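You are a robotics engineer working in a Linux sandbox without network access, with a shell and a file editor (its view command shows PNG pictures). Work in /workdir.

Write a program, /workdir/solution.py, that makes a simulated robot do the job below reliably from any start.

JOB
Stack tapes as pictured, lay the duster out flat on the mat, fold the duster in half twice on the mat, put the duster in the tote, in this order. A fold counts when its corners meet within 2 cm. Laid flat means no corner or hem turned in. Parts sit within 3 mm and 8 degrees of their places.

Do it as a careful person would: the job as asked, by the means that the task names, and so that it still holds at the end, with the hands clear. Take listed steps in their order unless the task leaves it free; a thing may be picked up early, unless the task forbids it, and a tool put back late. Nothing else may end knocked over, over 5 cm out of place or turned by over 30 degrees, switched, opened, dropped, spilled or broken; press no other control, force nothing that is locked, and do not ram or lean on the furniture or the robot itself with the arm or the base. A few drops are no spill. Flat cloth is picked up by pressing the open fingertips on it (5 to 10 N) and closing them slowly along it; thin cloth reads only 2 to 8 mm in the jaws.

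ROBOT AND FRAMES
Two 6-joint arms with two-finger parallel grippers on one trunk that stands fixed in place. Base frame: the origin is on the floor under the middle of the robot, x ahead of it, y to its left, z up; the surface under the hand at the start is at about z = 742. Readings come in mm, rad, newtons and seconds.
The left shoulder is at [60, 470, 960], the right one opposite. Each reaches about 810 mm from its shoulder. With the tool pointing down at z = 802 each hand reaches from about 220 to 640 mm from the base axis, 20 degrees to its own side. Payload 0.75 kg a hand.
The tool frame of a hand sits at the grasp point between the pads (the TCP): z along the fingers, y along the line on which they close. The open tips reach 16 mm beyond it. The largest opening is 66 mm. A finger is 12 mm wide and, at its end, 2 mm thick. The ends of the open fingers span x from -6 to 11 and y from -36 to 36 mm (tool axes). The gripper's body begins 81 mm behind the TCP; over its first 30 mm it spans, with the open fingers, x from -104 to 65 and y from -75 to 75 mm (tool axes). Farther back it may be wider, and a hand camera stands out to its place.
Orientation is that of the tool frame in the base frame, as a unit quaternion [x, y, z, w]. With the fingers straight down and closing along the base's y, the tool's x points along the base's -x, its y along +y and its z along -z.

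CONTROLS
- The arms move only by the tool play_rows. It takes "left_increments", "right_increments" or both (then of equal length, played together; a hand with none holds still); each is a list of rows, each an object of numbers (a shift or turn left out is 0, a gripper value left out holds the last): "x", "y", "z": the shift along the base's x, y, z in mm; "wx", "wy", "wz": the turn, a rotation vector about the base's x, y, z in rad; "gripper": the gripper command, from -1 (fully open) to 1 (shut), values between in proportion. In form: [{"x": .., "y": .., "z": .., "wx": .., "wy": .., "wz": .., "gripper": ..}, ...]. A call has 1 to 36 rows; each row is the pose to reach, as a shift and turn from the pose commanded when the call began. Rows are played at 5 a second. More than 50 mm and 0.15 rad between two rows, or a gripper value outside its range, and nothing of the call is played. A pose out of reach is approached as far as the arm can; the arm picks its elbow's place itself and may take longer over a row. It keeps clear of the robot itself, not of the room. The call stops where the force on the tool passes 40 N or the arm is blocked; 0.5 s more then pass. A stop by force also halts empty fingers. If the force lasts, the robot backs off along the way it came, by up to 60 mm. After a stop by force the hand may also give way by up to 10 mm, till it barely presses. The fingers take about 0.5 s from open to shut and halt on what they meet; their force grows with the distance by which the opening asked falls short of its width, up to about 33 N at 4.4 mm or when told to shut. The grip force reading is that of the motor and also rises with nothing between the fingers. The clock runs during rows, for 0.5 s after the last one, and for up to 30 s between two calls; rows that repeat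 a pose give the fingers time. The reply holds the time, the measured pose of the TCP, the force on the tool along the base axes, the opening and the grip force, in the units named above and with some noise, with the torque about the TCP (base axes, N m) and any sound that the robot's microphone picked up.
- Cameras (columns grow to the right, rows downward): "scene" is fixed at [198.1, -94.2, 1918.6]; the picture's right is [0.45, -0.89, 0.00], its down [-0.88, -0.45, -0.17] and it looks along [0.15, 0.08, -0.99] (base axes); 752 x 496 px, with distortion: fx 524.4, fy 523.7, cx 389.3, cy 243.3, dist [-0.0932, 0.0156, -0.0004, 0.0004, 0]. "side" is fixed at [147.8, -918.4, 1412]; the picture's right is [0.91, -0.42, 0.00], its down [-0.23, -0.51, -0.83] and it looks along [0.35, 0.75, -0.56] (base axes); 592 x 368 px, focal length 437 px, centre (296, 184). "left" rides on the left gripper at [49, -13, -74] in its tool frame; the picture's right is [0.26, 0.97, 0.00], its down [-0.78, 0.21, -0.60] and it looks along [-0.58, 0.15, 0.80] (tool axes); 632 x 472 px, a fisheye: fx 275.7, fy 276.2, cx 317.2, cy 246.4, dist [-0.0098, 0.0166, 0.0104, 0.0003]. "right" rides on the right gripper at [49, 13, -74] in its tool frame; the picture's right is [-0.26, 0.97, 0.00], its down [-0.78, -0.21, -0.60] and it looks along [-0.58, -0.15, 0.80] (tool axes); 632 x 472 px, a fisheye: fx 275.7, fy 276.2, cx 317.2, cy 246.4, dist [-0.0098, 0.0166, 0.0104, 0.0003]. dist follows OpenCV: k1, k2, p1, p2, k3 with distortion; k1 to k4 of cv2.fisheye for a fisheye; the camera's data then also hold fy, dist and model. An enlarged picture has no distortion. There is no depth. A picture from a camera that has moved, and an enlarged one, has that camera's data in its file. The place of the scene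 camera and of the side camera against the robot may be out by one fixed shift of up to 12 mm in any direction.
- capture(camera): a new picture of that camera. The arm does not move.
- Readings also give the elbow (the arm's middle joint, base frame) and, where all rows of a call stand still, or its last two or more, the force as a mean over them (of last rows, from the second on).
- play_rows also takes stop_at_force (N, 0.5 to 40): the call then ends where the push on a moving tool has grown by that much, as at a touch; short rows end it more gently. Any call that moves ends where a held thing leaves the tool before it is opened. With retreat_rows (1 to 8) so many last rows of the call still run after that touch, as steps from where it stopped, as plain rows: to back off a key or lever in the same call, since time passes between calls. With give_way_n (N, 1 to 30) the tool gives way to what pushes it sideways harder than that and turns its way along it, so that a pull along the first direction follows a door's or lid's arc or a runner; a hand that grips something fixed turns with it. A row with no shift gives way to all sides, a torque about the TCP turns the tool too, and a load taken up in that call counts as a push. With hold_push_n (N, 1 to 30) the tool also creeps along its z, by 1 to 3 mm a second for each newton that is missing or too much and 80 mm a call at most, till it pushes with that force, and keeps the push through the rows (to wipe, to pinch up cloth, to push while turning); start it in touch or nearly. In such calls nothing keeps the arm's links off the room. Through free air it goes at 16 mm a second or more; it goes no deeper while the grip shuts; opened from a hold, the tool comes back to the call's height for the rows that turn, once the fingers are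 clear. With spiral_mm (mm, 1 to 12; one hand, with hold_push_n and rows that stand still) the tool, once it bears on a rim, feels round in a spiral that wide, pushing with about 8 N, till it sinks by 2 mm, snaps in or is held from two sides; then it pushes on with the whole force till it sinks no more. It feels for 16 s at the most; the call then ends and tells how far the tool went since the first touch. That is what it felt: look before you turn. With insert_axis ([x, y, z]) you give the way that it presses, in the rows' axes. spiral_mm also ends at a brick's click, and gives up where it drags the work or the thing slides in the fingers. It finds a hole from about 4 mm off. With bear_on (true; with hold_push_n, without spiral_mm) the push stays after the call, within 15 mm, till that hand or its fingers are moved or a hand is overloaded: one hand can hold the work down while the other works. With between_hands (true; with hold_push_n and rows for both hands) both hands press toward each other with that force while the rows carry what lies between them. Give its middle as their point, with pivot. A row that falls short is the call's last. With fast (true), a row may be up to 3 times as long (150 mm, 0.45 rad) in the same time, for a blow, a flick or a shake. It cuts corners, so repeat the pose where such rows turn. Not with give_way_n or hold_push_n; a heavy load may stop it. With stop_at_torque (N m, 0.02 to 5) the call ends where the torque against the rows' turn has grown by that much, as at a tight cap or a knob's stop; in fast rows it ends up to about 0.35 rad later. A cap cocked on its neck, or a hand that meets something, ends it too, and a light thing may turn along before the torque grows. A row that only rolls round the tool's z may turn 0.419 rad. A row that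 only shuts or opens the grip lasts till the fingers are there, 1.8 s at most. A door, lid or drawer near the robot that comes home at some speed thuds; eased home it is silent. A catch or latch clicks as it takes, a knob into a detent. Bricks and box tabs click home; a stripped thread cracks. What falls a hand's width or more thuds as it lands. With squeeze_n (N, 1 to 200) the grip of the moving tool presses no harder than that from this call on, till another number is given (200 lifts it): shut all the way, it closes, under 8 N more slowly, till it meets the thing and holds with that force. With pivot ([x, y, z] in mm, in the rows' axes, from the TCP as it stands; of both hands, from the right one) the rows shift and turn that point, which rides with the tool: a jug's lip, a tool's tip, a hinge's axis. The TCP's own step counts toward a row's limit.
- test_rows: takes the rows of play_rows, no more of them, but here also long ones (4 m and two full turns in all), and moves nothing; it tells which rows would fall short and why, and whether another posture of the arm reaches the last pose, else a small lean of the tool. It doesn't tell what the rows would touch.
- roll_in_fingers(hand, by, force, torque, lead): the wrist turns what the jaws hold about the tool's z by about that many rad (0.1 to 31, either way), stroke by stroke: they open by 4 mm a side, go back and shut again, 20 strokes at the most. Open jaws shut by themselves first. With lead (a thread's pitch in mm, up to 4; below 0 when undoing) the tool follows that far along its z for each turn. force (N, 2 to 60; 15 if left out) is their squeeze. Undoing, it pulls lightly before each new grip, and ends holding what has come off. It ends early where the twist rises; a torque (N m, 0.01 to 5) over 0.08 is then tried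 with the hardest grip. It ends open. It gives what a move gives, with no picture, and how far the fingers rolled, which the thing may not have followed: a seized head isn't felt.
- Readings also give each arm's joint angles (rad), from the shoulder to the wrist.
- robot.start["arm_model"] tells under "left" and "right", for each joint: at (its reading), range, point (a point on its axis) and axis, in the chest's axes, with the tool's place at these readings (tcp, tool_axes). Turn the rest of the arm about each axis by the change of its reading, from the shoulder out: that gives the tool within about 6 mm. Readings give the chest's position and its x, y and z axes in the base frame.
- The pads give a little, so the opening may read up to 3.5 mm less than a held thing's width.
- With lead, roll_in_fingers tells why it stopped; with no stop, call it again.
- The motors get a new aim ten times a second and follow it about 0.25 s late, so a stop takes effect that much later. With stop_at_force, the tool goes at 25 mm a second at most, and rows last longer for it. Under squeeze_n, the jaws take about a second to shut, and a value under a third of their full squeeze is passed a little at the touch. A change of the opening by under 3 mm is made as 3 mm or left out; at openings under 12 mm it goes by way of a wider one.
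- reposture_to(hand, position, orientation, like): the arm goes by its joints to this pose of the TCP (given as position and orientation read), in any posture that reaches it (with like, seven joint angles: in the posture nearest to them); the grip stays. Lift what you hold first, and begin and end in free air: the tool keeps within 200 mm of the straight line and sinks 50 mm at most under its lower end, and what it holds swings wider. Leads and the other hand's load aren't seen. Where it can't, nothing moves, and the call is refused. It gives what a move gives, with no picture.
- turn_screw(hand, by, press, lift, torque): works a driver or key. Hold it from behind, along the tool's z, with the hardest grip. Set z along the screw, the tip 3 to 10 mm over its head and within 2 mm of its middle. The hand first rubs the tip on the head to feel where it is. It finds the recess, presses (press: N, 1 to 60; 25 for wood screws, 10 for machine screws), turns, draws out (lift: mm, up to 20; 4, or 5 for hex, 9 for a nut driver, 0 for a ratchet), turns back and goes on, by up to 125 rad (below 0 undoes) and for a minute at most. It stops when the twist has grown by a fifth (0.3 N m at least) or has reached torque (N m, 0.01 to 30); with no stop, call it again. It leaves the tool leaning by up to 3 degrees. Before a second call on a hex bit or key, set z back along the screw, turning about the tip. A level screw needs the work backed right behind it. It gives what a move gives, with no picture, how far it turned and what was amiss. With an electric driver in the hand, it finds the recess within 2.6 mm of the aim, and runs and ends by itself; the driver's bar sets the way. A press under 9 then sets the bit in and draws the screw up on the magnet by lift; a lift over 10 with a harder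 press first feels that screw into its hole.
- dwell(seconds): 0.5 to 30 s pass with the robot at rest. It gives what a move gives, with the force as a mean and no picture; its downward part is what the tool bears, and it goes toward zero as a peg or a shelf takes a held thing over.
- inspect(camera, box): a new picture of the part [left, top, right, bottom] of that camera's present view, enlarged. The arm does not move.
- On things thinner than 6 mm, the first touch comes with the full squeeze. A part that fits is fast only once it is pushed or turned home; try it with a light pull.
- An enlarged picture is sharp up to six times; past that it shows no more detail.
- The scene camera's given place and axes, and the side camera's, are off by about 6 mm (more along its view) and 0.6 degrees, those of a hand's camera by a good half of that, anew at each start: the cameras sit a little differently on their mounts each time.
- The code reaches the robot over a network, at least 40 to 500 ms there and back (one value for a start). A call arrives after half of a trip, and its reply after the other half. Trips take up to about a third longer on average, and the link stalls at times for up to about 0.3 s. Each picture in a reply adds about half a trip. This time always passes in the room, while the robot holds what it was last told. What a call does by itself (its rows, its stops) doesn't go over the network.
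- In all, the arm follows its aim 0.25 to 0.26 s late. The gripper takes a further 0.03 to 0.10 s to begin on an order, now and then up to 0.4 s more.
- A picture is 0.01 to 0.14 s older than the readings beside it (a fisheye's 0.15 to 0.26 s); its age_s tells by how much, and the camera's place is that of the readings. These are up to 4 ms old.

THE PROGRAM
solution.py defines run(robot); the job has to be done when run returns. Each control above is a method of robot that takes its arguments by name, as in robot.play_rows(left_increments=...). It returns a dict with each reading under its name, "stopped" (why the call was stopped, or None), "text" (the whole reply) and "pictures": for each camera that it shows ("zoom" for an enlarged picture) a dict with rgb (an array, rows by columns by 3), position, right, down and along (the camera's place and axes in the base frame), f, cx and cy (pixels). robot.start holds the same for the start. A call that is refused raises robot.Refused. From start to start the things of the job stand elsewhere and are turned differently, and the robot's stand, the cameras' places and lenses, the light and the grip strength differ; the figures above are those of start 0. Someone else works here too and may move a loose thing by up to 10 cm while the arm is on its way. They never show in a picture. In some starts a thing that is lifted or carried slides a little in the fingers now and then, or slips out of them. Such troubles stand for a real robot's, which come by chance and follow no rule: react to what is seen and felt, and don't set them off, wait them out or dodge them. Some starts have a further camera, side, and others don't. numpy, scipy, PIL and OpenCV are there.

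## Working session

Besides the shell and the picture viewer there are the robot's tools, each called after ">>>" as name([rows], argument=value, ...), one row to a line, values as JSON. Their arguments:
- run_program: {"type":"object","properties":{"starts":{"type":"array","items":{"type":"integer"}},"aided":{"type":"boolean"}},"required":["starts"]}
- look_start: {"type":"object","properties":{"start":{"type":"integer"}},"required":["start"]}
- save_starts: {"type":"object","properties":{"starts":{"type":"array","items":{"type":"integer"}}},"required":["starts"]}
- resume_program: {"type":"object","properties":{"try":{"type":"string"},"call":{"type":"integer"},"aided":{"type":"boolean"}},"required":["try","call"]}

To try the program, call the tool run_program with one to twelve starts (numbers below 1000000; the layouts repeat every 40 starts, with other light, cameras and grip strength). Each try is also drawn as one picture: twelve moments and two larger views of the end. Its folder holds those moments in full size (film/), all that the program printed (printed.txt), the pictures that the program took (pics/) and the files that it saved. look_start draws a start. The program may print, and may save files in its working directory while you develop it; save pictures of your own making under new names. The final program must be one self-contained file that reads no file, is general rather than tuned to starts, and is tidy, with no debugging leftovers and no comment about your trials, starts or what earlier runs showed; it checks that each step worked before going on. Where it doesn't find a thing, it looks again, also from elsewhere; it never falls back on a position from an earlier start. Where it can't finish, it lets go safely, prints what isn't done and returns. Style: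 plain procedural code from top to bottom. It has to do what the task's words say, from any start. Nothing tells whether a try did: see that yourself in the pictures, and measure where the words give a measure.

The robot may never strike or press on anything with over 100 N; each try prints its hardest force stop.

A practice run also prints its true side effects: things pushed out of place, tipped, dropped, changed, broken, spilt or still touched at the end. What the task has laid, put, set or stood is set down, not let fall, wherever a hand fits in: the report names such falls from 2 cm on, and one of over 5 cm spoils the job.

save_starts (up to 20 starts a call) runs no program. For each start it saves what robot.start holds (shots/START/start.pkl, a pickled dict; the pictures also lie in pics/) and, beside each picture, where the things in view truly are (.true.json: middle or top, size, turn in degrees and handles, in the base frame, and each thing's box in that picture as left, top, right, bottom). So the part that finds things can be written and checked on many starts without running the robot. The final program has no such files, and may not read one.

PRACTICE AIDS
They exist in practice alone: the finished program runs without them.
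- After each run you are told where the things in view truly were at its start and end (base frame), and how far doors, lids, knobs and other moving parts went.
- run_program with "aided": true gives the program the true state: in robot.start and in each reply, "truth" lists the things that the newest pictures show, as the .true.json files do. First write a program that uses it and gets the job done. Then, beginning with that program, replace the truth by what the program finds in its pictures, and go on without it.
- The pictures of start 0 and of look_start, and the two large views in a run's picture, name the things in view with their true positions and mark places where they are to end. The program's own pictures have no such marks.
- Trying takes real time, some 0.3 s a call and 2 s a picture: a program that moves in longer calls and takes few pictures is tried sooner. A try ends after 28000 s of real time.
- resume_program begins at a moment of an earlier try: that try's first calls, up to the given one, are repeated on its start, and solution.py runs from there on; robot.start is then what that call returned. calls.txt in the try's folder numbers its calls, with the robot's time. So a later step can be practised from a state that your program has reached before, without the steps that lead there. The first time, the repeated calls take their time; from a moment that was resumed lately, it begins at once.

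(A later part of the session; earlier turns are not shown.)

```bash
cd /workdir && cat src/h_spread.py src/i_fold.py
```

```text
# ---------------------------------------------------------------- laying the duster flat

def hem_spot(outline, index):
    return spot_at(outline, index, 0.45)


def first_plan(hand, outline, merit, least, spot=hem_spot, top_only=False):
    """The hand's grip at the best point of the outline that it reaches and whose merit passes least, or None."""
    for place in state["missed"]:
        merit = merit - 0.4 * (norm(outline - place) < 35)
    for index in 5 * np.argsort(-merit[::5]):
        if merit[index] < least:
            break
        plan = plan_grip(hand, outline, spot(outline, index), GRIP_SPAN / 2 + (5 if top_only else -GRIP_MARGIN))
        if plan:
            note('choose', hand, 'merit %.2f of %.2f' % (merit[index], merit.max()))  # DEV
            return plan
    return None


def loose_end(hand, outline, hems, top_only=False):
    """A grip on a bare hem beside a corner, or else at the end that sticks out most; or None."""
    square = np.exp(-((angles_along(outline, 16) - 1.65) / 0.4) ** 2)
    corner = square * np.sqrt(np.roll(hems, 20) * np.roll(hems, -20))
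    beside = np.max([np.roll(corner, sense * step) for sense in (-1, 1) for step in range(INSET - 6, INSET + 3)], axis=0)
    out = norm(outline - outline.mean(0))
    return (first_plan(hand, outline, np.sqrt(hems * beside) * (0.5 + out / 400), 0.3, top_only=top_only)
            or first_plan(hand, outline, out / 200 + 0.25 * square, -1, spot_at, top_only))


def fetch(plan):
    """The right hand draws the duster to where the left one reaches it."""
    if not take({"right": plan}):
        return give_up(["right"])
    goal = at((on_mat(nearest() + 55, 0)[0], 90), MAT_Z + 10)
    carry({"right": [tip("right") + 160 * UP, goal + 160 * UP, goal]}, {"right": outward("right", goal)})
    release(["right"])


def trail_left(yaw):
    """The left hand hangs the duster up and trails it down leftward, which lays its lowest part bare."""
    start = at((on_mat(nearest() + 60, 0)[0], max(-140, on_mat(0, -185)[1])), MAT_Z + 420)
    end = at(start[:2] + (0, 550), MAT_Z + 22)
    top = at(tip("left")[:2] + 0.45 * (start - tip("left"))[:2], MAT_Z + 460)
    if not carry({"left": line(tip("left"), top, 4) + line(top, start, 4)}, {"left": yaw}, 35, 5):
        return False
    bend = start + (0, 130, -45)
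    return carry({"left": line(start, bend, 2) + line(bend, end, 6)}, {"left": yaw}, 25, 1)


def open_out(plan):
    """Hold the duster by two hems and trail it down doubled askew, which lays a whole hem bare."""
    if not take({"left": plan}):
        return give_up(["left"])
    yaws = sorted((0.0, -2.7), key=lambda yaw: abs(yaw - hand_yaw("left"))) + [-1.3]
    for yaw, least in zip(yaws, (0.45, 0.35, 0.15)):
        if not trail_left(yaw):
            return give_up(["left"])
        DEV['tag'] = 'T%.1f' % yaw  # DEV
        pic, outline = see_duster(["right"])
        DEV['tag'] = ''  # DEV
        apart = norm(outline - tip("left")[:2])
        note('tail %.0f' % apart.max())  # DEV
        if apart.max() < 0.9 * DUSTER_SIDE:
            break
        merit = hem_likeness(pic, outline) * np.interp(apart, (180, 250, 350, 410), (0, 1, 1, 0.35))
        second = first_plan("right", outline, merit, least)
        if second and take({"right": second}):
            return spread(False, True)
        if second:
            give_up(["right"])
            park(["right"])
    release(["left"])


def pull(hand):
    """The force across the arm's plane, where the joints' friction hardly shows."""
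    force = np.array(state["reading"].get(hand + "_mean force", state["reading"][hand + "_wrist_force"]))
    return -SIDE[hand] * force[:2] @ across(heading(outward(hand, tip(hand))))


def carry_both(stops, span, yaws, step=25.0, rest=0):
    """Take the hands, span apart across the mat, through stops (x and y on the mat, height)."""
    return carry({hand: [at(on_mat(x, y + SIDE[hand] * span / 2), MAT_Z + height) for x, y, height in stops] for hand in HANDS},
                 yaws, step, rest)


def spread(by_hem, away):
    """Lift the duster with both hands, draw it taut and trail it down over the mat, toward the robot or away from it."""
    held = (tip("left") - tip("right"))[:2]
    middle, span = (tip("left") + tip("right"))[:2] / 2, norm(held) - 6
    swing = wrap(state["mat"][1] + np.pi / 2 - bearing(held))
    yaws = {hand: hand_yaw(hand) + swing for hand in HANDS}
    free = DUSTER_SIDE - 20
    side = np.clip(-state["mat"][0][1], -12, 12) if by_hem else max(25, 20 - state["mat"][0][1])
    high = on_mat(-60, side)
    routes = {hand: [at(middle + share ** 2 * (high - middle) + SIDE[hand] * span / 2 * heading(bearing(held) + swing * share ** 2),
                        MAT_Z + (free + 30) * min(1, 1.3 * share)) for share in np.linspace(0.15, 1, 7)] for hand in HANDS}
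    if not carry(routes, yaws, 30, 3):
        return give_up()
    while span < 1.45 * DUSTER_SIDE and pull("left") + pull("right") < 2.5 and holds_cloth(HANDS):
        note('  span', round(span), round(norm(tip('left') - tip('right')), 1), 'pull %.1f %.1f' % (pull('left'), pull('right')), grip_width('left'), grip_width('right'))  # DEV
        span += 9
        carry_both([(-60, side, free + 30)], span, yaws, 30, 2)
    span = norm(tip("left") - tip("right")) - 3
    note('taut', round(span), 'away', away, 'swing %.2f' % swing, 'pull %.1f %.1f' % (pull('left'), pull('right')))  # DEV
    near = nearest() + TAB
    if away:
        end = near + min(DUSTER_SIDE, DUSTER_SIDE ** 2 / (span + INSET)) - 2 * TAB
        approach = [(-222, side, free + 30), (-222, side, end - near - 10)]
        trail = [(-120, side, end - near - 35), (end - 25, side, 32)]
    else:
        end = near
        approach = [(205, side, free + 30), (195, side, free + 8)]
        trail = [(85, side, free - 25), (end + 25, side, 32)]
    if not carry_both(approach, span, yaws, 25, 3):
        return give_up()
    for hand in HANDS:
        trust_reading(hand, 0.5)
    carry_both(trail, span, yaws, 22)
    for hand in HANDS:
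        trust_reading(hand)
    carry_both([(end, side, 14)], span, yaws, 12, 1)
    for hand in HANDS: show(hand, 'down %s' % from_mat(tip(hand)))  # DEV
    release()


def hem_grips(outline, hems):
    """Grips for both hands, far apart on one straight hem, or None."""
    count, options, plans = len(outline), [], {}
    flaws = 1.5 * np.maximum(abs(angles_along(outline, INSET + 6) - np.pi), 0.3) ** 2 - 0.3 * hems
    for place in state["missed"]:
        flaws += 0.25 * (norm(outline - place) < 16)
    for first in range(0, count, 5):
        for last in np.arange(first + 170, first + 280, 5) % count:
            hem = stretch(outline, first, last)
            length, likeness = norm(hem[-1] - hem[0]), stretch(hems, first, last).mean()
            if 0.9 * len(hem) < length < DUSTER_SIDE - 2 * INSET + 6 and likeness > 0.38 and bulge(hem) < 24:
                facing = across(unit(hem[-1] - hem[0]))[0]
                options.append((length / 200 + likeness + 0.15 * facing - flaws[first] - flaws[last], first, last))
    for merit, first, last in sorted(options, reverse=True):
        if merit < 1.4:
            break
        lean = round(parting_lean(norm(outline[first] - outline[last])), 1)
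        for ends in ((first, last), (last, first)):
            if abs(wrap(bearing(outline[ends[0]] - outline[ends[1]]) - np.pi / 2)) < 1.9:
                for hand, index in zip(HANDS, ends):
                    if (hand, index, lean) not in plans:
                        plans[hand, index, lean] = plan_grip(hand, outline, hem_spot(outline, index), least=lean)
                pair = [plans[hand, index, lean] for hand, index in zip(HANDS, ends)]
                if all(pair) and keep_apart(*(tip_pose(at(plan[1], MAT_Z), plan[2]) for plan in pair)):
                    note('hem merit %.2f of %.2f' % (merit, max(options)[0]), 'length %.0f' % norm(outline[first] - outline[last]), 'like %.2f' % stretch(hems, first, last).mean())  # DEV
                    return dict(zip(HANDS, pair))
    note('no hem', max(options, default=None))  # DEV
    return None


def smooth_dent(outline, patted):
    """Pat out the deepest dent of the outline that is not among the places patted twice; tells whether there was one."""
    depths = depths_in(outline, fit_box(outline))
    tried = sum((norm(outline - place) < 22 for place in patted), np.zeros(len(outline)))
    index = np.argmax(depths * (tried < 2))
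    inside, draw, DEV['push'] = DEV['rng'].choice([10, 17]), DEV['rng'].choice([3, 12, 24]), int(DEV['rng'].choice([3, 6]))  # DEV
    plans = {hand: plan_grip(hand, outline, spot_at(outline, index, 0.3), inside) for hand in HANDS}
    plans = sorted(((plan, hand) for hand, plan in plans.items() if plan), key=lambda option: option[0][0])
    if depths[index] < 5.5 or not plans:
        return False
    (_, place, rotation, way), hand = plans[0]
    patted.append(outline[index])
    note('PAT', hand, outline[index].round().tolist(), 'depth %.1f' % depths[index], 'inside', inside, 'draw', draw, 'push', DEV['push'], 'lean %.2f' % norm(tilt_of(rotation)))  # DEV
    pat({hand: (place, rotation)}, {hand: draw * way}, {hand: place - 5 * way})
    DEV['push'] = 3  # DEV
    return True


def lay_flat():
    """Open the duster step by step until it lies flat on the mat; its outline."""
    rounds, spreads, touch_ups, patted = 0, 0, 0, []
    for _ in range(DEV.get('steps', 40)):
        pic, outline = see_duster()
        if lies_flat(outline, 30) and len(patted) < 7 and smooth_dent(outline, patted):
            continue
        if lies_flat(outline, 12 + 3 * touch_ups):
            return outline
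        hems, nearly, patted = hem_likeness(pic, outline), openness(outline) > 0.85, []
        plans = spreads < (5 if nearly else 3) and hem_grips(outline, hems)
        note('ACTION', 'hem' if plans else 'open')  # DEV
        if plans:
            spreads, touch_ups = spreads + 1, touch_ups + nearly
            if take(plans):
                spread(True, (outline.mean(0) - tip("right")[:2]) @ across((tip("left") - tip("right"))[:2]) > 0)
            else:
                give_up()
            continue
        rounds, spreads = rounds + 1, 0
        plan = loose_end("left", outline, hems, rounds % 4 == 0)
        if plan:
            open_out(plan)
        elif loose_end("right", outline, hems):
            fetch(loose_end("right", outline, hems))
        else:
            break
    raise Unfinished("the duster could not be laid flat")


# ---------------------------------------------------------------- folding

def corner_in(pic, guess, out, side, z=MAT_Z + 3):
    """Where a picture shows the corner expected at guess, with edges facing out and side, and how much its tip is cut off; or None."""
    outline = cloth_outline(pic, guess - 15 * (out + side), 70, z, 1000)
    if outline is None:
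        return None
    local = (outline - guess) @ np.array([out, side]).T
    inside = local[local.sum(1).argmax()] - local
    edges = [local[(abs(inside[:, 1 - i] - 14) < 7) & (inside[:, i] < 25), i] for i in (0, 1)]
    if min(map(len, edges)) == 0:
        return None
    around = local[norm(inside) < 50]
    return guess + edges[0].max() * out + edges[1].max() * side, (around.max(0).sum() - around.sum(1).max()) / np.sqrt(2)


def hem_yaw(ends):
    """The bearing across a hem with these ends (hand: place), the left hand's end being on the left."""
    return bearing(ends["left"] - ends["right"]) - np.pi / 2


def see_corners(guesses, sense, tolerance):
    """Each hand looks at its corner of a hem that faces along its yaw (sense 1) or against it; the corners, or None."""
    way, corners = heading(hem_yaw(guesses)), {}
    for hand in HANDS:
        pic = look(hand)
        found = corner_in(pic, guesses[hand], sense * way, SIDE[hand] * across(way))
        if tolerance > 30: keep_pic('p_' + hand, pic, guess=guesses[hand], way=way)  # DEV
        note('corner', hand, found and ((found[0] - guesses[hand]) @ np.array([way, across(way)]).T, from_mat(found[0]), round(float(found[1]), 1)))  # DEV
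        if found is None or norm(found[0] - guesses[hand]) > tolerance:
            return None
        corners[hand], state["cut"][hand] = found
    return corners


def hem_rotation(hand, yaw):
    """The hand's rotation on a hem: closing across it, and leaning along it so that the wrists keep apart."""
    return tool(yaw - SIDE[hand] * np.pi / 2, state["hem"]["lean"][hand])


def hem_points(corners, ahead):
    """Where the hands hold a hem with these corners, moved ahead along its yaw."""
    way = heading(hem_yaw(corners))
    return {hand: corners[hand] + ahead * way - SIDE[hand] * state["hem"]["inset"][hand] * across(way) for hand in HANDS}


def hem_at(middle, yaw):
    """The corners of the held hem when it has this middle and yaw."""
    return {hand: middle + SIDE[hand] * state["hem"]["length"] / 2 * across(heading(yaw)) for hand in HANDS}


def held_hem():
    """The middle of the held hem and the bearing across it."""
    tips, insets = {hand: tip(hand)[:2] for hand in HANDS}, state["hem"]["inset"]
    yaw = hem_yaw(tips)
    return (tips["left"] + tips["right"] + (insets["left"] - insets["right"]) * across(heading(yaw))) / 2, yaw


def carry_hem(stops, step=18.0, rest=0):
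    """Take the held hem through stops (corners, ahead, height); tells whether both hands still have it."""
    move({hand: [leaning(hand, at(hem_points(corners, ahead)[hand], MAT_Z + height), hem_rotation(hand, hem_yaw(corners)))
                 for corners, ahead, height in stops] for hand in HANDS}, step, rest)
    return holds_cloth(HANDS)


def take_hem(corners, insets, leans, sweep=None):
    """Pick up the hem between these corners (hand: xy) with both hands, by a pinch or by a sweep that wide; tells whether they have it."""
    state["hem"] = dict(inset=insets, lean=leans, length=norm(corners["left"] - corners["right"]) - 4)
    span = sweep or GRIP_SPAN

    def grips():
        return {hand: (xy, hem_rotation(hand, hem_yaw(corners))) for hand, xy in hem_points(corners, span / 2 - GRIP_MARGIN).items()}

    corners = hover(grips(), span) and see_corners(corners, -1, 18)
    if not corners or not touch_down(grips()):
        return False
    corners = see_corners(corners, -1, 9) or corners
    way = heading(hem_yaw(corners))
    state["hem"]["inset"] = {hand: SIDE[hand] * (corners[hand] - tip(hand)[:2]) @ across(way) for hand in HANDS}
    state["hem"]["depth"] = (tip("left")[:2] - corners["left"]) @ way + span / 2
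    note('hold', round(float(state['hem']['depth']), 1), {h: round(float(state['hem']['inset'][h]), 1) for h in HANDS})  # DEV
    return sweep_up({hand: way for hand in HANDS}, sweep) if sweep else pinch_up(HANDS)


def see_target(guesses, sense, tab):
    """Hold the hem back from the one with corners near guesses, on which it is to lie, and look at these corners."""
    held = carry_hem([(guesses, -(tab + 75) * sense, 78)], rest=2)
    keep_state('mid'); tc('mid')  # DEV
    return held and see_corners(guesses, sense, 70)


def lay_on(corners, sense, tab, left_share):
    """Bring the held hem down, tab short of the one with these corners, along its yaw (sense 1) or against it.

    left_share is the weight of the left corner against the right one in lining the hems up."""
    yaw = hem_yaw(corners)
    middle = corners["right"] + left_share * (corners["left"] - corners["right"])
    corners = hem_at(middle + (0.5 - left_share) * state["hem"]["length"] * across(heading(yaw)), yaw)
    for distance, height in ((tab + 28, 42), (tab + 11, 25), (tab, 15)):
        for hand in HANDS:
            trust_reading(hand)
        carry_hem([(corners, -distance * sense, height)], 12, 1)
    for hand in HANDS: note('low', hand, from_mat(tip(hand)), (tip(hand) - at(hem_points(corners, -tab * sense)[hand], MAT_Z + 15)) @ turn(hem_yaw(corners) * UP), grip_width(hand))  # DEV
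    keep_state('low')  # DEV
    return holds_cloth(HANDS)


def near_end(outline):
    """The two corners (hand: xy) of the outline's side that faces the robot."""
    corners = fit_box(outline)
    right, left = sorted(corners[np.argsort(from_mat(corners)[:, 0])[:2]], key=lambda corner: corner[1])
    return dict(left=left, right=right)


def fold_once(outline):
    """Hang the flat duster up by its near hem, turn it and lay it down doubled over, the crease toward the tote.

    Returns the corners of the lower half."""
    if not take_hem(near_end(outline), dict(left=INSET + 2, right=INSET + 2), dict(left=0.0, right=0.0)):
        return give_up()
    free, half, yaw = DUSTER_SIDE - 22, DUSTER_SIDE / 2, state["mat"][1] - np.pi / 2
    goal = on_mat(nearest() + half - 20, min(MAT_HALF[1] - 45, 130 - state["mat"][0][1]))
    run_up = np.clip(235 - goal[1], 40, 100)
    guesses = hem_at(goal, yaw)
    for _ in range(3):
        start, start_yaw = held_hem()
        rise = [(hem_at(start + share ** 2 * (goal - start), start_yaw + share ** 2 * (yaw - start_yaw)), -run_up * share ** 2,
                 (free + 22) * min(1, 0.15 + 1.15 * share)) for share in np.linspace(0.15, 1, 7)]
        if not carry_hem(rise, 30, 5):
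            return give_up()
        for hand in HANDS:
            trust_reading(hand, 0.5)
        carry_hem([(guesses, 12 - run_up, free + 8), (guesses, 60, free - 28), (guesses, 95, free - 45), (guesses, half + 5, free - half)])
        for hand in HANDS:
            trust_reading(hand, 0.5)
        corners = see_target(guesses, -1, TAB)
        if corners and max(state["cut"].values()) < 14 and norm(corners["left"] - corners["right"]) > DUSTER_SIDE - 24:
            break
        note('RELAND')  # DEV
    if not corners or not lay_on(corners, -1, TAB, 0.5):
        return give_up()
    release()
    return corners


def line_up(below, bearings, hem, z):
    """Draw the top layer's corners onto those below (hand: xy); the outline, and how far each stays off or None."""
    for attempt in range(3):
        outline = see_duster()[1]
        tops = {hand: top_corner(outline, bearings[hand], hem, z) for hand in below}
        if any(top is None for top in tops.values()):
            return outline, None
        misses = {hand: tops[hand] - below[hand] for hand in below}
        note('MISSES', misses); pairs() if len(below) > 1 else 0  # DEV
        if attempt == 2 or max(map(norm, misses.values())) < 6 and attempt:
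            return outline, misses
        inward = {hand: -heading(bearings[hand]) for hand in below}
        grips = {hand: (tops[hand] + 22 * inward[hand], leaning(hand, at(tops[hand], MAT_Z), state["rotations"][hand])[1]) for hand in below}
        pat(grips, {hand: 4 * inward[hand] for hand in below}, {hand: below[hand] + 22 * inward[hand] for hand in below})


def layer_left_behind(way):
    """Whether the left hand's camera shows cloth on the mat behind the edge that it holds, which is moving along way."""
    pic = look("left")
    colours, _ = plan_view(pic, tip("left")[:2] - 50 * way, 12, MAT_Z + 2, 1.0)
    keep_pic('p_behind', pic, tip=tip('left'), way=way); note('behind %.2f' % (yellowness(colours) > 0.3).mean())  # DEV
    return (yellowness(colours) > 0.3).mean() > 0.3


def fold_again(outline):
    """Draw the oblong nearer by its near end, then turn that end over onto the other; the open corner below."""
    if not take_hem(near_end(outline), dict(left=INSET - 2, right=8), dict(left=0.48, right=0.56), DEV.get('sweep', 46)):
        return give_up()
    keep_state('held'); tc('held')  # DEV
    start, yaw = held_hem()
    carry_hem([(hem_at(start, yaw), 45, 50)], rest=1)  # DEV
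    layer_left_behind(heading(yaw))  # DEV
    far = start + (max(on_mat(-10, 0)[0], BODY_FRONT_X + 280) - start[0]) / np.cos(yaw) * heading(yaw)
    guesses = hem_at(far, yaw)
    if not carry_hem([(guesses, ((start - far) @ heading(yaw) - 190) / 2, 115), (guesses, -190, 170)], rest=1):
        return give_up()
    for hand in HANDS:
        trust_reading(hand, 0.5)
    carry_hem([(guesses, -165, 145)])
    tab = state["hem"]["depth"] + 16
    corners = see_target(guesses, 1, tab - 12)
    if not corners or not lay_on(corners, 1, tab, 1.0):
        return give_up()
    way = heading(held_hem()[1])
    play({hand: [aimed(hand)] * 3 for hand in HANDS}, {hand: [14, 20, 24] for hand in HANDS})
    move({hand: [shifted(hand, 0, 60)] for hand in HANDS}, 15)
    tc('released'); snap('left', 'a')  # DEV
    aside = dict(left=14 * across(way), right=0 * way)
    move({hand: [shifted(hand, aside[hand] - back * way, height) for back, height in ((45, 60), (45, 17), (14, 15))] for hand in HANDS},
         12, 1, {hand: 0 for hand in HANDS})
    play({hand: [aimed(hand)] * 5 for hand in HANDS}, hold_push_n=4, insert_axis=[0, 0, -1])
    scissor({hand: way for hand in HANDS}, line((0, 0, 0.04), (0, 64, 0.04), 5))
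    move({hand: [shifted(hand, 0, 60)] for hand in HANDS}, 15)
    tc('ironed'); snap('left', 'b')  # DEV
    release()
    return corners["left"]


def is_folded(outline, length):
    """Whether the outline is a neat oblong of this length and half the duster's width."""
    corners = fit_box(outline)
    gaps, stray = box_misfit(outline, corners)
    excess = np.sort(sides_of(corners)) - np.repeat([DUSTER_SIDE / 2, length], 2)
    note('folded? open %.3f' % openness(outline), 'sides', sides_of(corners), 'gaps', gaps, 'stray %.1f' % stray, 'at', from_mat(corners).round().tolist())  # DEV
    return -20 < excess.min() and excess.max() < 20 and stray < 20


# ---------------------------------------------------------------- into the tote

def put_in_tote(outline):
    """Sweep up the folded duster's closed edge and draw it low over the rim into the tote."""
    corners, span = fit_box(outline), DEV.get('tote_span', 60)
    near, far = sorted(corners[np.argsort(from_mat(corners)[:, 1])[:2]], key=lambda corner: corner[0])
    way = across(unit(far - near))
    plan = plan_grip("right", outline, ((near + far) / 2 + 10 * way, bearing(way), 0.15), span / 2 - GRIP_MARGIN)
    if not plan or not take({"right": plan}, span):
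        return give_up(["right"])
    keep_state('held'); tc('held'); snap('right', 'tote', (150, 60, 480, 320))  # DEV
    yaws = {"right": hand_yaw("right") + wrap(state["tote"][1] + np.pi / 2 - bearing(way))}
    route = [at(plan[1] - 50 * way, MAT_Z + 75), at(tote_point(45, TOTE_HALF[1] + 70), MAT_Z + 100), at(tote_point(45, 60), MAT_Z + 100)]
    if not carry({"right": route}, yaws, 20, 1):
        return give_up(["right"])
    tc('rim')  # DEV
    for stops in (((14, 75), (-13, 50), (-33, 28)), ((-45, 12),)):
        trust_reading("right")
        carry({"right": [at(tote_point(45, y), TOTE_FLOOR_Z + height) for y, height in stops]}, yaws, 12, 1)
    held = holds_cloth(["right"])
    release(["right"])
    return held


def take_from_tote(outline):
    """Lift the duster out of the tote and put it back on the mat."""
    place = tote_point(45, 0)
    inside = outline[(abs((outline - place) @ np.array([heading(state["tote"][1]), across(heading(state["tote"][1]))]).T) < 110).all(1)]
    if len(inside) > 100:
        place = inside.mean(0)
        if take({"right": (0, place, reaching("right", at(place, MAT_Z - 12))[1], heading(0))}):
            goal = at(on_mat(nearest() + 70, 0), MAT_Z + 12)
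            carry({"right": [tip("right") + 260 * UP, goal + 270 * UP, goal]}, {"right": outward("right", goal)})
        give_up(["right"])
```

```bash
cd /workdir && cat src/d_calib.py; cat exp.py
```

```text
# ---------------------------------------------------------------- the mat and the calibration

def on_mat(x, y):
    """The place x ahead of and y to the left of the mat's middle, along the mat's own edges."""
    middle, yaw = state["mat"]
    return middle + x * heading(yaw) + y * across(heading(yaw))


def mat_outline(mat):
    """Points on the mat's rim, with the rim's direction and its outward normal."""
    middle, yaw = mat
    axes = np.array([heading(yaw), across(heading(yaw))])
    corners = middle + (MAT_HALF * [[-1, -1], [1, -1], [1, 1], [-1, 1]]) @ axes
    shares = np.linspace(0.03, 0.97, 24)
    points = np.array([at(a + s * (b - a), MAT_Z) for a, b in zip(corners, np.roll(corners, -1, 0)) for s in shares])
    tangents = np.repeat(unit(np.c_[np.roll(corners, -1, 0) - corners, np.zeros(4)]), len(shares), 0)
    return points, tangents, np.cross(tangents, UP)


def mat_edge(pic, pose, width, mat=None):
    """The mat's rim as the picture shows it: grey within, bright without."""
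    dim, strong = smooth(pic["rgb"].min(2), 0.8), smooth(pic["rgb"].max(2), 0.8)
    white = np.percentile(dim, 88)

    def strength(lines):
        low, high = sample(dim, lines), sample(strong, lines)
        inside, outside = low[:, :-12], low[:, 12:]
        fits = (inside > 0.15 * white) & (inside < 0.68 * outside) & (outside > 0.45 * white)
        return rise(low) * (fits & (high[:, :-12] < 1.7 * inside))

    points, tangents, normals = mat_outline(mat or state["mat"])
    pixels, normals = edge_normals(pic, points, tangents, normals, pose)
    pixels, height = strongest_steps(pixels, normals, width, strength)
    seen = height > 0.04 * white
    return points[seen], pixels[seen], normals[seen]


def find_mat(pic):
    """The mat's middle and yaw: the grey rectangle with bright table all round."""
    step = 4.0
    colours, origin = plan_view(pic, (500, 0), 700, MAT_Z, step)
    grey = np.log(np.maximum(colours.min(2), 0) + 15)
    inner, outer = (tuple(int(v) for v in (2 * MAT_HALF[::-1] + margin) / step) for margin in (0, 32))
    core = tuple(v - 8 for v in inner)
    centre = (grey.shape[1] - 1) / 2
    best = (-np.inf,)
    for yaw in np.radians(np.arange(-45, 46, 2)):
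        warp = cv2.getRotationMatrix2D((centre, centre), -np.degrees(yaw), 1)
        turned = cv2.warpAffine(grey, warp, grey.shape[::-1], borderMode=cv2.BORDER_REPLICATE)
        sums = [cv2.boxFilter(turned, -1, size, normalize=False) for size in (core, inner, outer)]
        areas = [np.prod(size) for size in (core, inner, outer)]
        score = (sums[2] - sums[1]) / (areas[2] - areas[1]) - (sums[1] - sums[0]) / (areas[1] - areas[0])
        row, column = np.unravel_index(score.argmax(), score.shape)
        if score.max() > best[0]:
            column, row = cv2.invertAffineTransform(warp) @ (column, row, 1)
            best = (score.max(), origin + step * np.array([row, column]), yaw)
    if best[0] < 0.25:
        return None
    values = np.r_[best[1], best[2]]
    for width in (8, 4):
        _, pixels, normals = edge = mat_edge(pic, pic["pose"], width, (values[:2], values[2]))
        local = (edge[0][:, :2] - values[:2]) @ np.array([heading(values[2]), across(heading(values[2]))]).T

        def misfit(v):
            places = v[:2] + local @ np.array([heading(v[2]), across(heading(v[2]))])
            return edge_misfit(pic, (np.c_[places, np.full(len(places), MAT_Z)], pixels, normals), pic["pose"])

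        if len(pixels) < 40:
            return None
        values = least_squares(misfit, values, loss="soft_l1", x_scale=[1, 1, 0.005]).x
    return values[:2], values[2]


def calibrate_scene():
    """Find the mat, then set the scene camera's pose so that the mat's rim fits its enlarged picture."""
    for _ in range(3):
        state["scene"] = look("scene")
        state["mat"] = find_mat(state["scene"])
        if state["mat"]:
            break
    else:
        raise Unfinished("the mat was not found")
    place, axes = state["scene_pose"] = state["scene"]["pose"]
    middle = at(state["mat"][0], MAT_Z)
    pic = look_closely(middle, 280)

    def posed(v):
        return middle + turn(v[3:]) @ (place - middle) + v[:3], turn(v[3:]) @ axes

    values = np.zeros(6)
    for width in (10, 4):
        edge = mat_edge(pic, posed(values), width)
        values = least_squares(lambda v: np.r_[edge_misfit(pic, edge, posed(v)), v[:3] / 20, v[3:] / 0.012],
                               values, loss="soft_l1", f_scale=0.5, x_scale=[1] * 3 + [0.002] * 3).x
    state["scene"]["pose"] = state["scene_pose"] = posed(values)


def finger_outline():
    """Points on the edges of the open fingers that the hand camera sees against the room (tool frame)."""
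    points, tangents, normals = [], [], []
    for side in (-1, 1):
        edges = [((0, 33 * side, 16), (1, 0, 0), (0, -side, 0), np.linspace(2, 8, 6)),
                 ((0, 33 * side, 16), (-0.356, 0.097 * side, -1), (0, -side, 0), np.linspace(3, 28, 8)),
                 ((9.8, 34.9 * side, 16), (0.197, 0.448 * side, -1), (1, 0, 0), np.linspace(3, 25, 8))]
        for start, tangent, normal, distances in edges:
            points += [np.add(start, np.multiply(tangent, d)) for d in distances]
            tangents += [tangent] * len(distances)
            normals += [normal] * len(distances)
    return np.array(points), np.array(tangents, float), np.array(normals, float)


def camera_in_tool(pic):
    place, rotation = pic["read"]
    return rotation.T @ (pic["given"][0] - place), rotation.T @ pic["given"][1]


def finger_edge(pics):
    """The fingers' edges in a hand's pictures, which tell how the camera sits on its mount."""
    pic = pics[-1]
    grey = smooth(np.sort([p["rgb"].mean(2) for p in pics], axis=0)[-2:].mean(0), 0.7)
    place, axes = camera_in_tool(pic)
    points, tangents, normals = finger_outline()
    shifts = np.mgrid[-12:12.1:1, -12:12.1:1, -12:12.1:2].reshape(3, -1).T @ axes.T
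    seen = [sample(np.log(grey + 10), project(pic, ((points + side * normals)[None] - shifts[:, None]).reshape(-1, 3),
                                              (place, axes))) for side in (1.2, -1.2)]
    pose = place + shifts[np.nan_to_num(seen[0] - seen[1]).reshape(len(shifts), -1).mean(1).argmax()], axes
    pixels, normals = edge_normals(pic, points, tangents, normals, pose)
    pixels, _ = strongest_steps(pixels, normals, 6, lambda lines: rise(sample(grey, lines)))
    return pic, (points, pixels, normals)


ERROR_SPREAD = np.array([0.012] * 3 + [0.035] * 3 + [0.008, 0.008, 0.015] + [15, 15, 4] + [4] * 3 + [0.006] * 3)


def fit_errors(hand, slack=0.5):
    """Fit the arm's errors to all that its camera has seen of the mat's rim and of the fingers."""
    def misfit(scaled):
        errors = scaled * ERROR_SPREAD
        parts = [edge_misfit(pic, pic["edge"], hand_camera_pose(pic, errors)) for pic in state["views"][hand]]
        if hand in state["fingers"]:
            pic, edge = state["fingers"][hand]
            parts.append(0.5 * edge_misfit(pic, edge, mounted(camera_in_tool(pic), errors)))
        misses = np.concatenate(parts)
        return np.r_[slack * np.sign(misses) * np.sqrt(np.log1p((misses / slack) ** 2)), 0.5 * scaled]

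    state["errors"][hand] = ERROR_SPREAD * least_squares(misfit, state["errors"][hand] / ERROR_SPREAD, max_nfev=15).x


def calibrate_hand(hand):
    """Look at the mat from several poses and fit the arm's errors."""
    side = SIDE[hand]
    views = state["views"][hand]
    for x, y, height, twist, lean in ((-150, 150, 230, 0.0, 0.0), (-160, 130, 140, -0.9, 0.0), (-160, -20, 150, -0.3, 0.3),
                                      (-60, 60, 190, 0.5, 0.45), (-40, 180, 130, 0.9, 0.0), (20, 150, 150, 0.0, 0.3)):
        point = at(on_mat(x, side * y), MAT_Z + height)
        yaw = outward(hand, point) - side * twist
        move({hand: [reaching(hand, point, yaw, lean)]}, step=45, rest=4, widths={hand: OPENING})
        trust_reading(hand, 0.3)
        views.append(look(hand))
    state["fingers"][hand] = finger_edge(views)
    for width in (45, 25, 10, 4):
        for pic in views:
            pic["edge"] = mat_edge(pic, hand_camera_pose(pic, state["errors"][hand]), width)
        fit_errors(hand, max(0.6, width / 6))
    misses = np.concatenate([edge_misfit(pic, pic["edge"], hand_camera_pose(pic, state["errors"][hand])) for pic in views])
    return (abs(misses) < 1.5).sum() > 150


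def begin(robot):
    state.clear()
    start = robot.start
    state.update(robot=robot, reading=start, missed=[], cut={}, fingers={}, views={hand: [] for hand in HANDS},
                 errors={hand: np.zeros(18) for hand in HANDS},
                 shoulder={hand: np.add(start["chest position"], start["arm_model"][hand]["point"][1]) for hand in HANDS})
    state["aim"] = {hand: read_pose(hand) for hand in HANDS}


def calibrate():
    park()
    calibrate_scene()
    for hand in HANDS:
        if not any(calibrate_hand(hand) for _ in range(2)):
            raise Unfinished("the %s hand could not be calibrated" % hand)
        park([hand])


def take_corners(corners, inset, outer, span):
    state["hem"] = dict(inset=dict(left=inset, right=inset), lean=dict(left=0.0, right=0.0), length=0)
    def grips():
        return {hand: (xy, hem_rotation(hand, hem_yaw(corners))) for hand, xy in hem_points(corners, span / 2 + outer).items()}
    corners = hover(grips(), span) and see_corners(corners, -1, 28)
    if not corners or not touch_down(grips()):
        return False
    way = heading(hem_yaw(corners))
    state["hem"]["inset"] = {hand: SIDE[hand] * (corners[hand] - tip(hand)[:2]) @ across(way) for hand in HANDS}
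    state["hem"]["length"] = norm(corners["left"] - corners["right"]) + DEV['taut']
    note('hold', {h: round(float((tip(h)[:2] - corners[h]) @ way - span / 2), 1) for h in HANDS}, {h: round(float(state['hem']['inset'][h]), 1) for h in HANDS})
    openings = np.linspace(span - 4, 12, 5)
    for first in range(0, 5, 2):
        if play({hand: [aimed(hand)] * (5 - first) for hand in HANDS}, {hand: openings[first:] for hand in HANDS}):
            break
    return shut_and_lift(HANDS)

def draw_out(way, travel, apart):
    move({hand: [shifted(hand, 0, 3)] for hand in HANDS}, 6)
    play({hand: [aimed(hand)] * 5 for hand in HANDS}, hold_push_n=4, insert_axis=[0, 0, -1])
    starts = {hand: (outer_finger(hand, way), where(hand)[1]) for hand in HANDS}
    trace = {hand: [] for hand in HANDS}
    for share, opening, wide in ((0.2, 16, 0), (0.45, 26, 0.3), (0.7, 32, 0.7), (0.9, 32, 1), (1, 32, 1)):
        paths = {}
        for hand in HANDS:
            start, rotation = starts[hand]
            rolled = turn(at(-0.12 * across(way), 0)) @ rotation
            finger = at(start[:2] - share * travel * way + SIDE[hand] * wide * apart * across(way), outer_finger(hand, way)[2])
            paths[hand] = [tip_pose(finger + np.sign(rolled[:2, 1] @ way) * opening / 2 * rolled[:, 1], rolled)] * 3
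        play(paths, {hand: opening for hand in HANDS}, hold_push_n=4, insert_axis=[0, 0, -1])
        for hand in HANDS: d = outer_finger(hand, way) - starts[hand][0]; trace[hand].append('%.0f/%.0f' % (d[:2] @ way, d[:2] @ across(way)))
    note('drawn', trace)
    for hand in HANDS: snap(hand, 'drawn' + hand, (170, 90, 490, 330))
    move({hand: [shifted(hand, 0, 60)] for hand in HANDS}, 15)

def trial(o, inset, outer, span, apart):
    note('VARI', inset, outer, span, apart)
    if not take_corners(near_end(o), inset, outer, span): return give_up()
    free = DUSTER_SIDE - outer - span; yaw = state['mat'][1]; side = np.clip(-state["mat"][0][1], -12, 12)
    end = nearest() + 50
    H = lambda x: hem_at(on_mat(x, side), yaw)
    carry_hem([(H(-90), 0, 150), (H(0), 0, free + 40), (H(205), 0, free + 40)], 30, 3)
    for hand in HANDS: trust_reading(hand, 0.5)
    carry_hem([(H(195), 0, free + 8), (H(100), 0, free - 25), (H(end), 0, 55)], 22)
    for hand in HANDS: trust_reading(hand, 0.6)
    carry_hem([(H(end - 12), 0, 38)], 12, 2)
    note('pull', pull('left'), pull('right'), norm(tip('left') - tip('right')), grip_width('left'), grip_width('right'))
    for hand in HANDS: trust_reading(hand, 0.6)
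    carry_hem([(H(end - 6), 0, 22), (H(end + 20), 0, 3)], 8, 1)
    tc('down')
    draw_out(heading(yaw), 60, apart)
    release()

@guarded
def run(robot):
    load_state(robot, '/workdir/runs/067_start3/271_state.pkl')
    o = see_duster()[1]
    for DEV['taut'], *v in ((10, 10, 10, 38, 12), (10, 30, 10, 38, 12), (10, 18, 10, 38, 18)):
        trial(o, *v); o = see_duster()[1]; lies_flat(o, 12)
```

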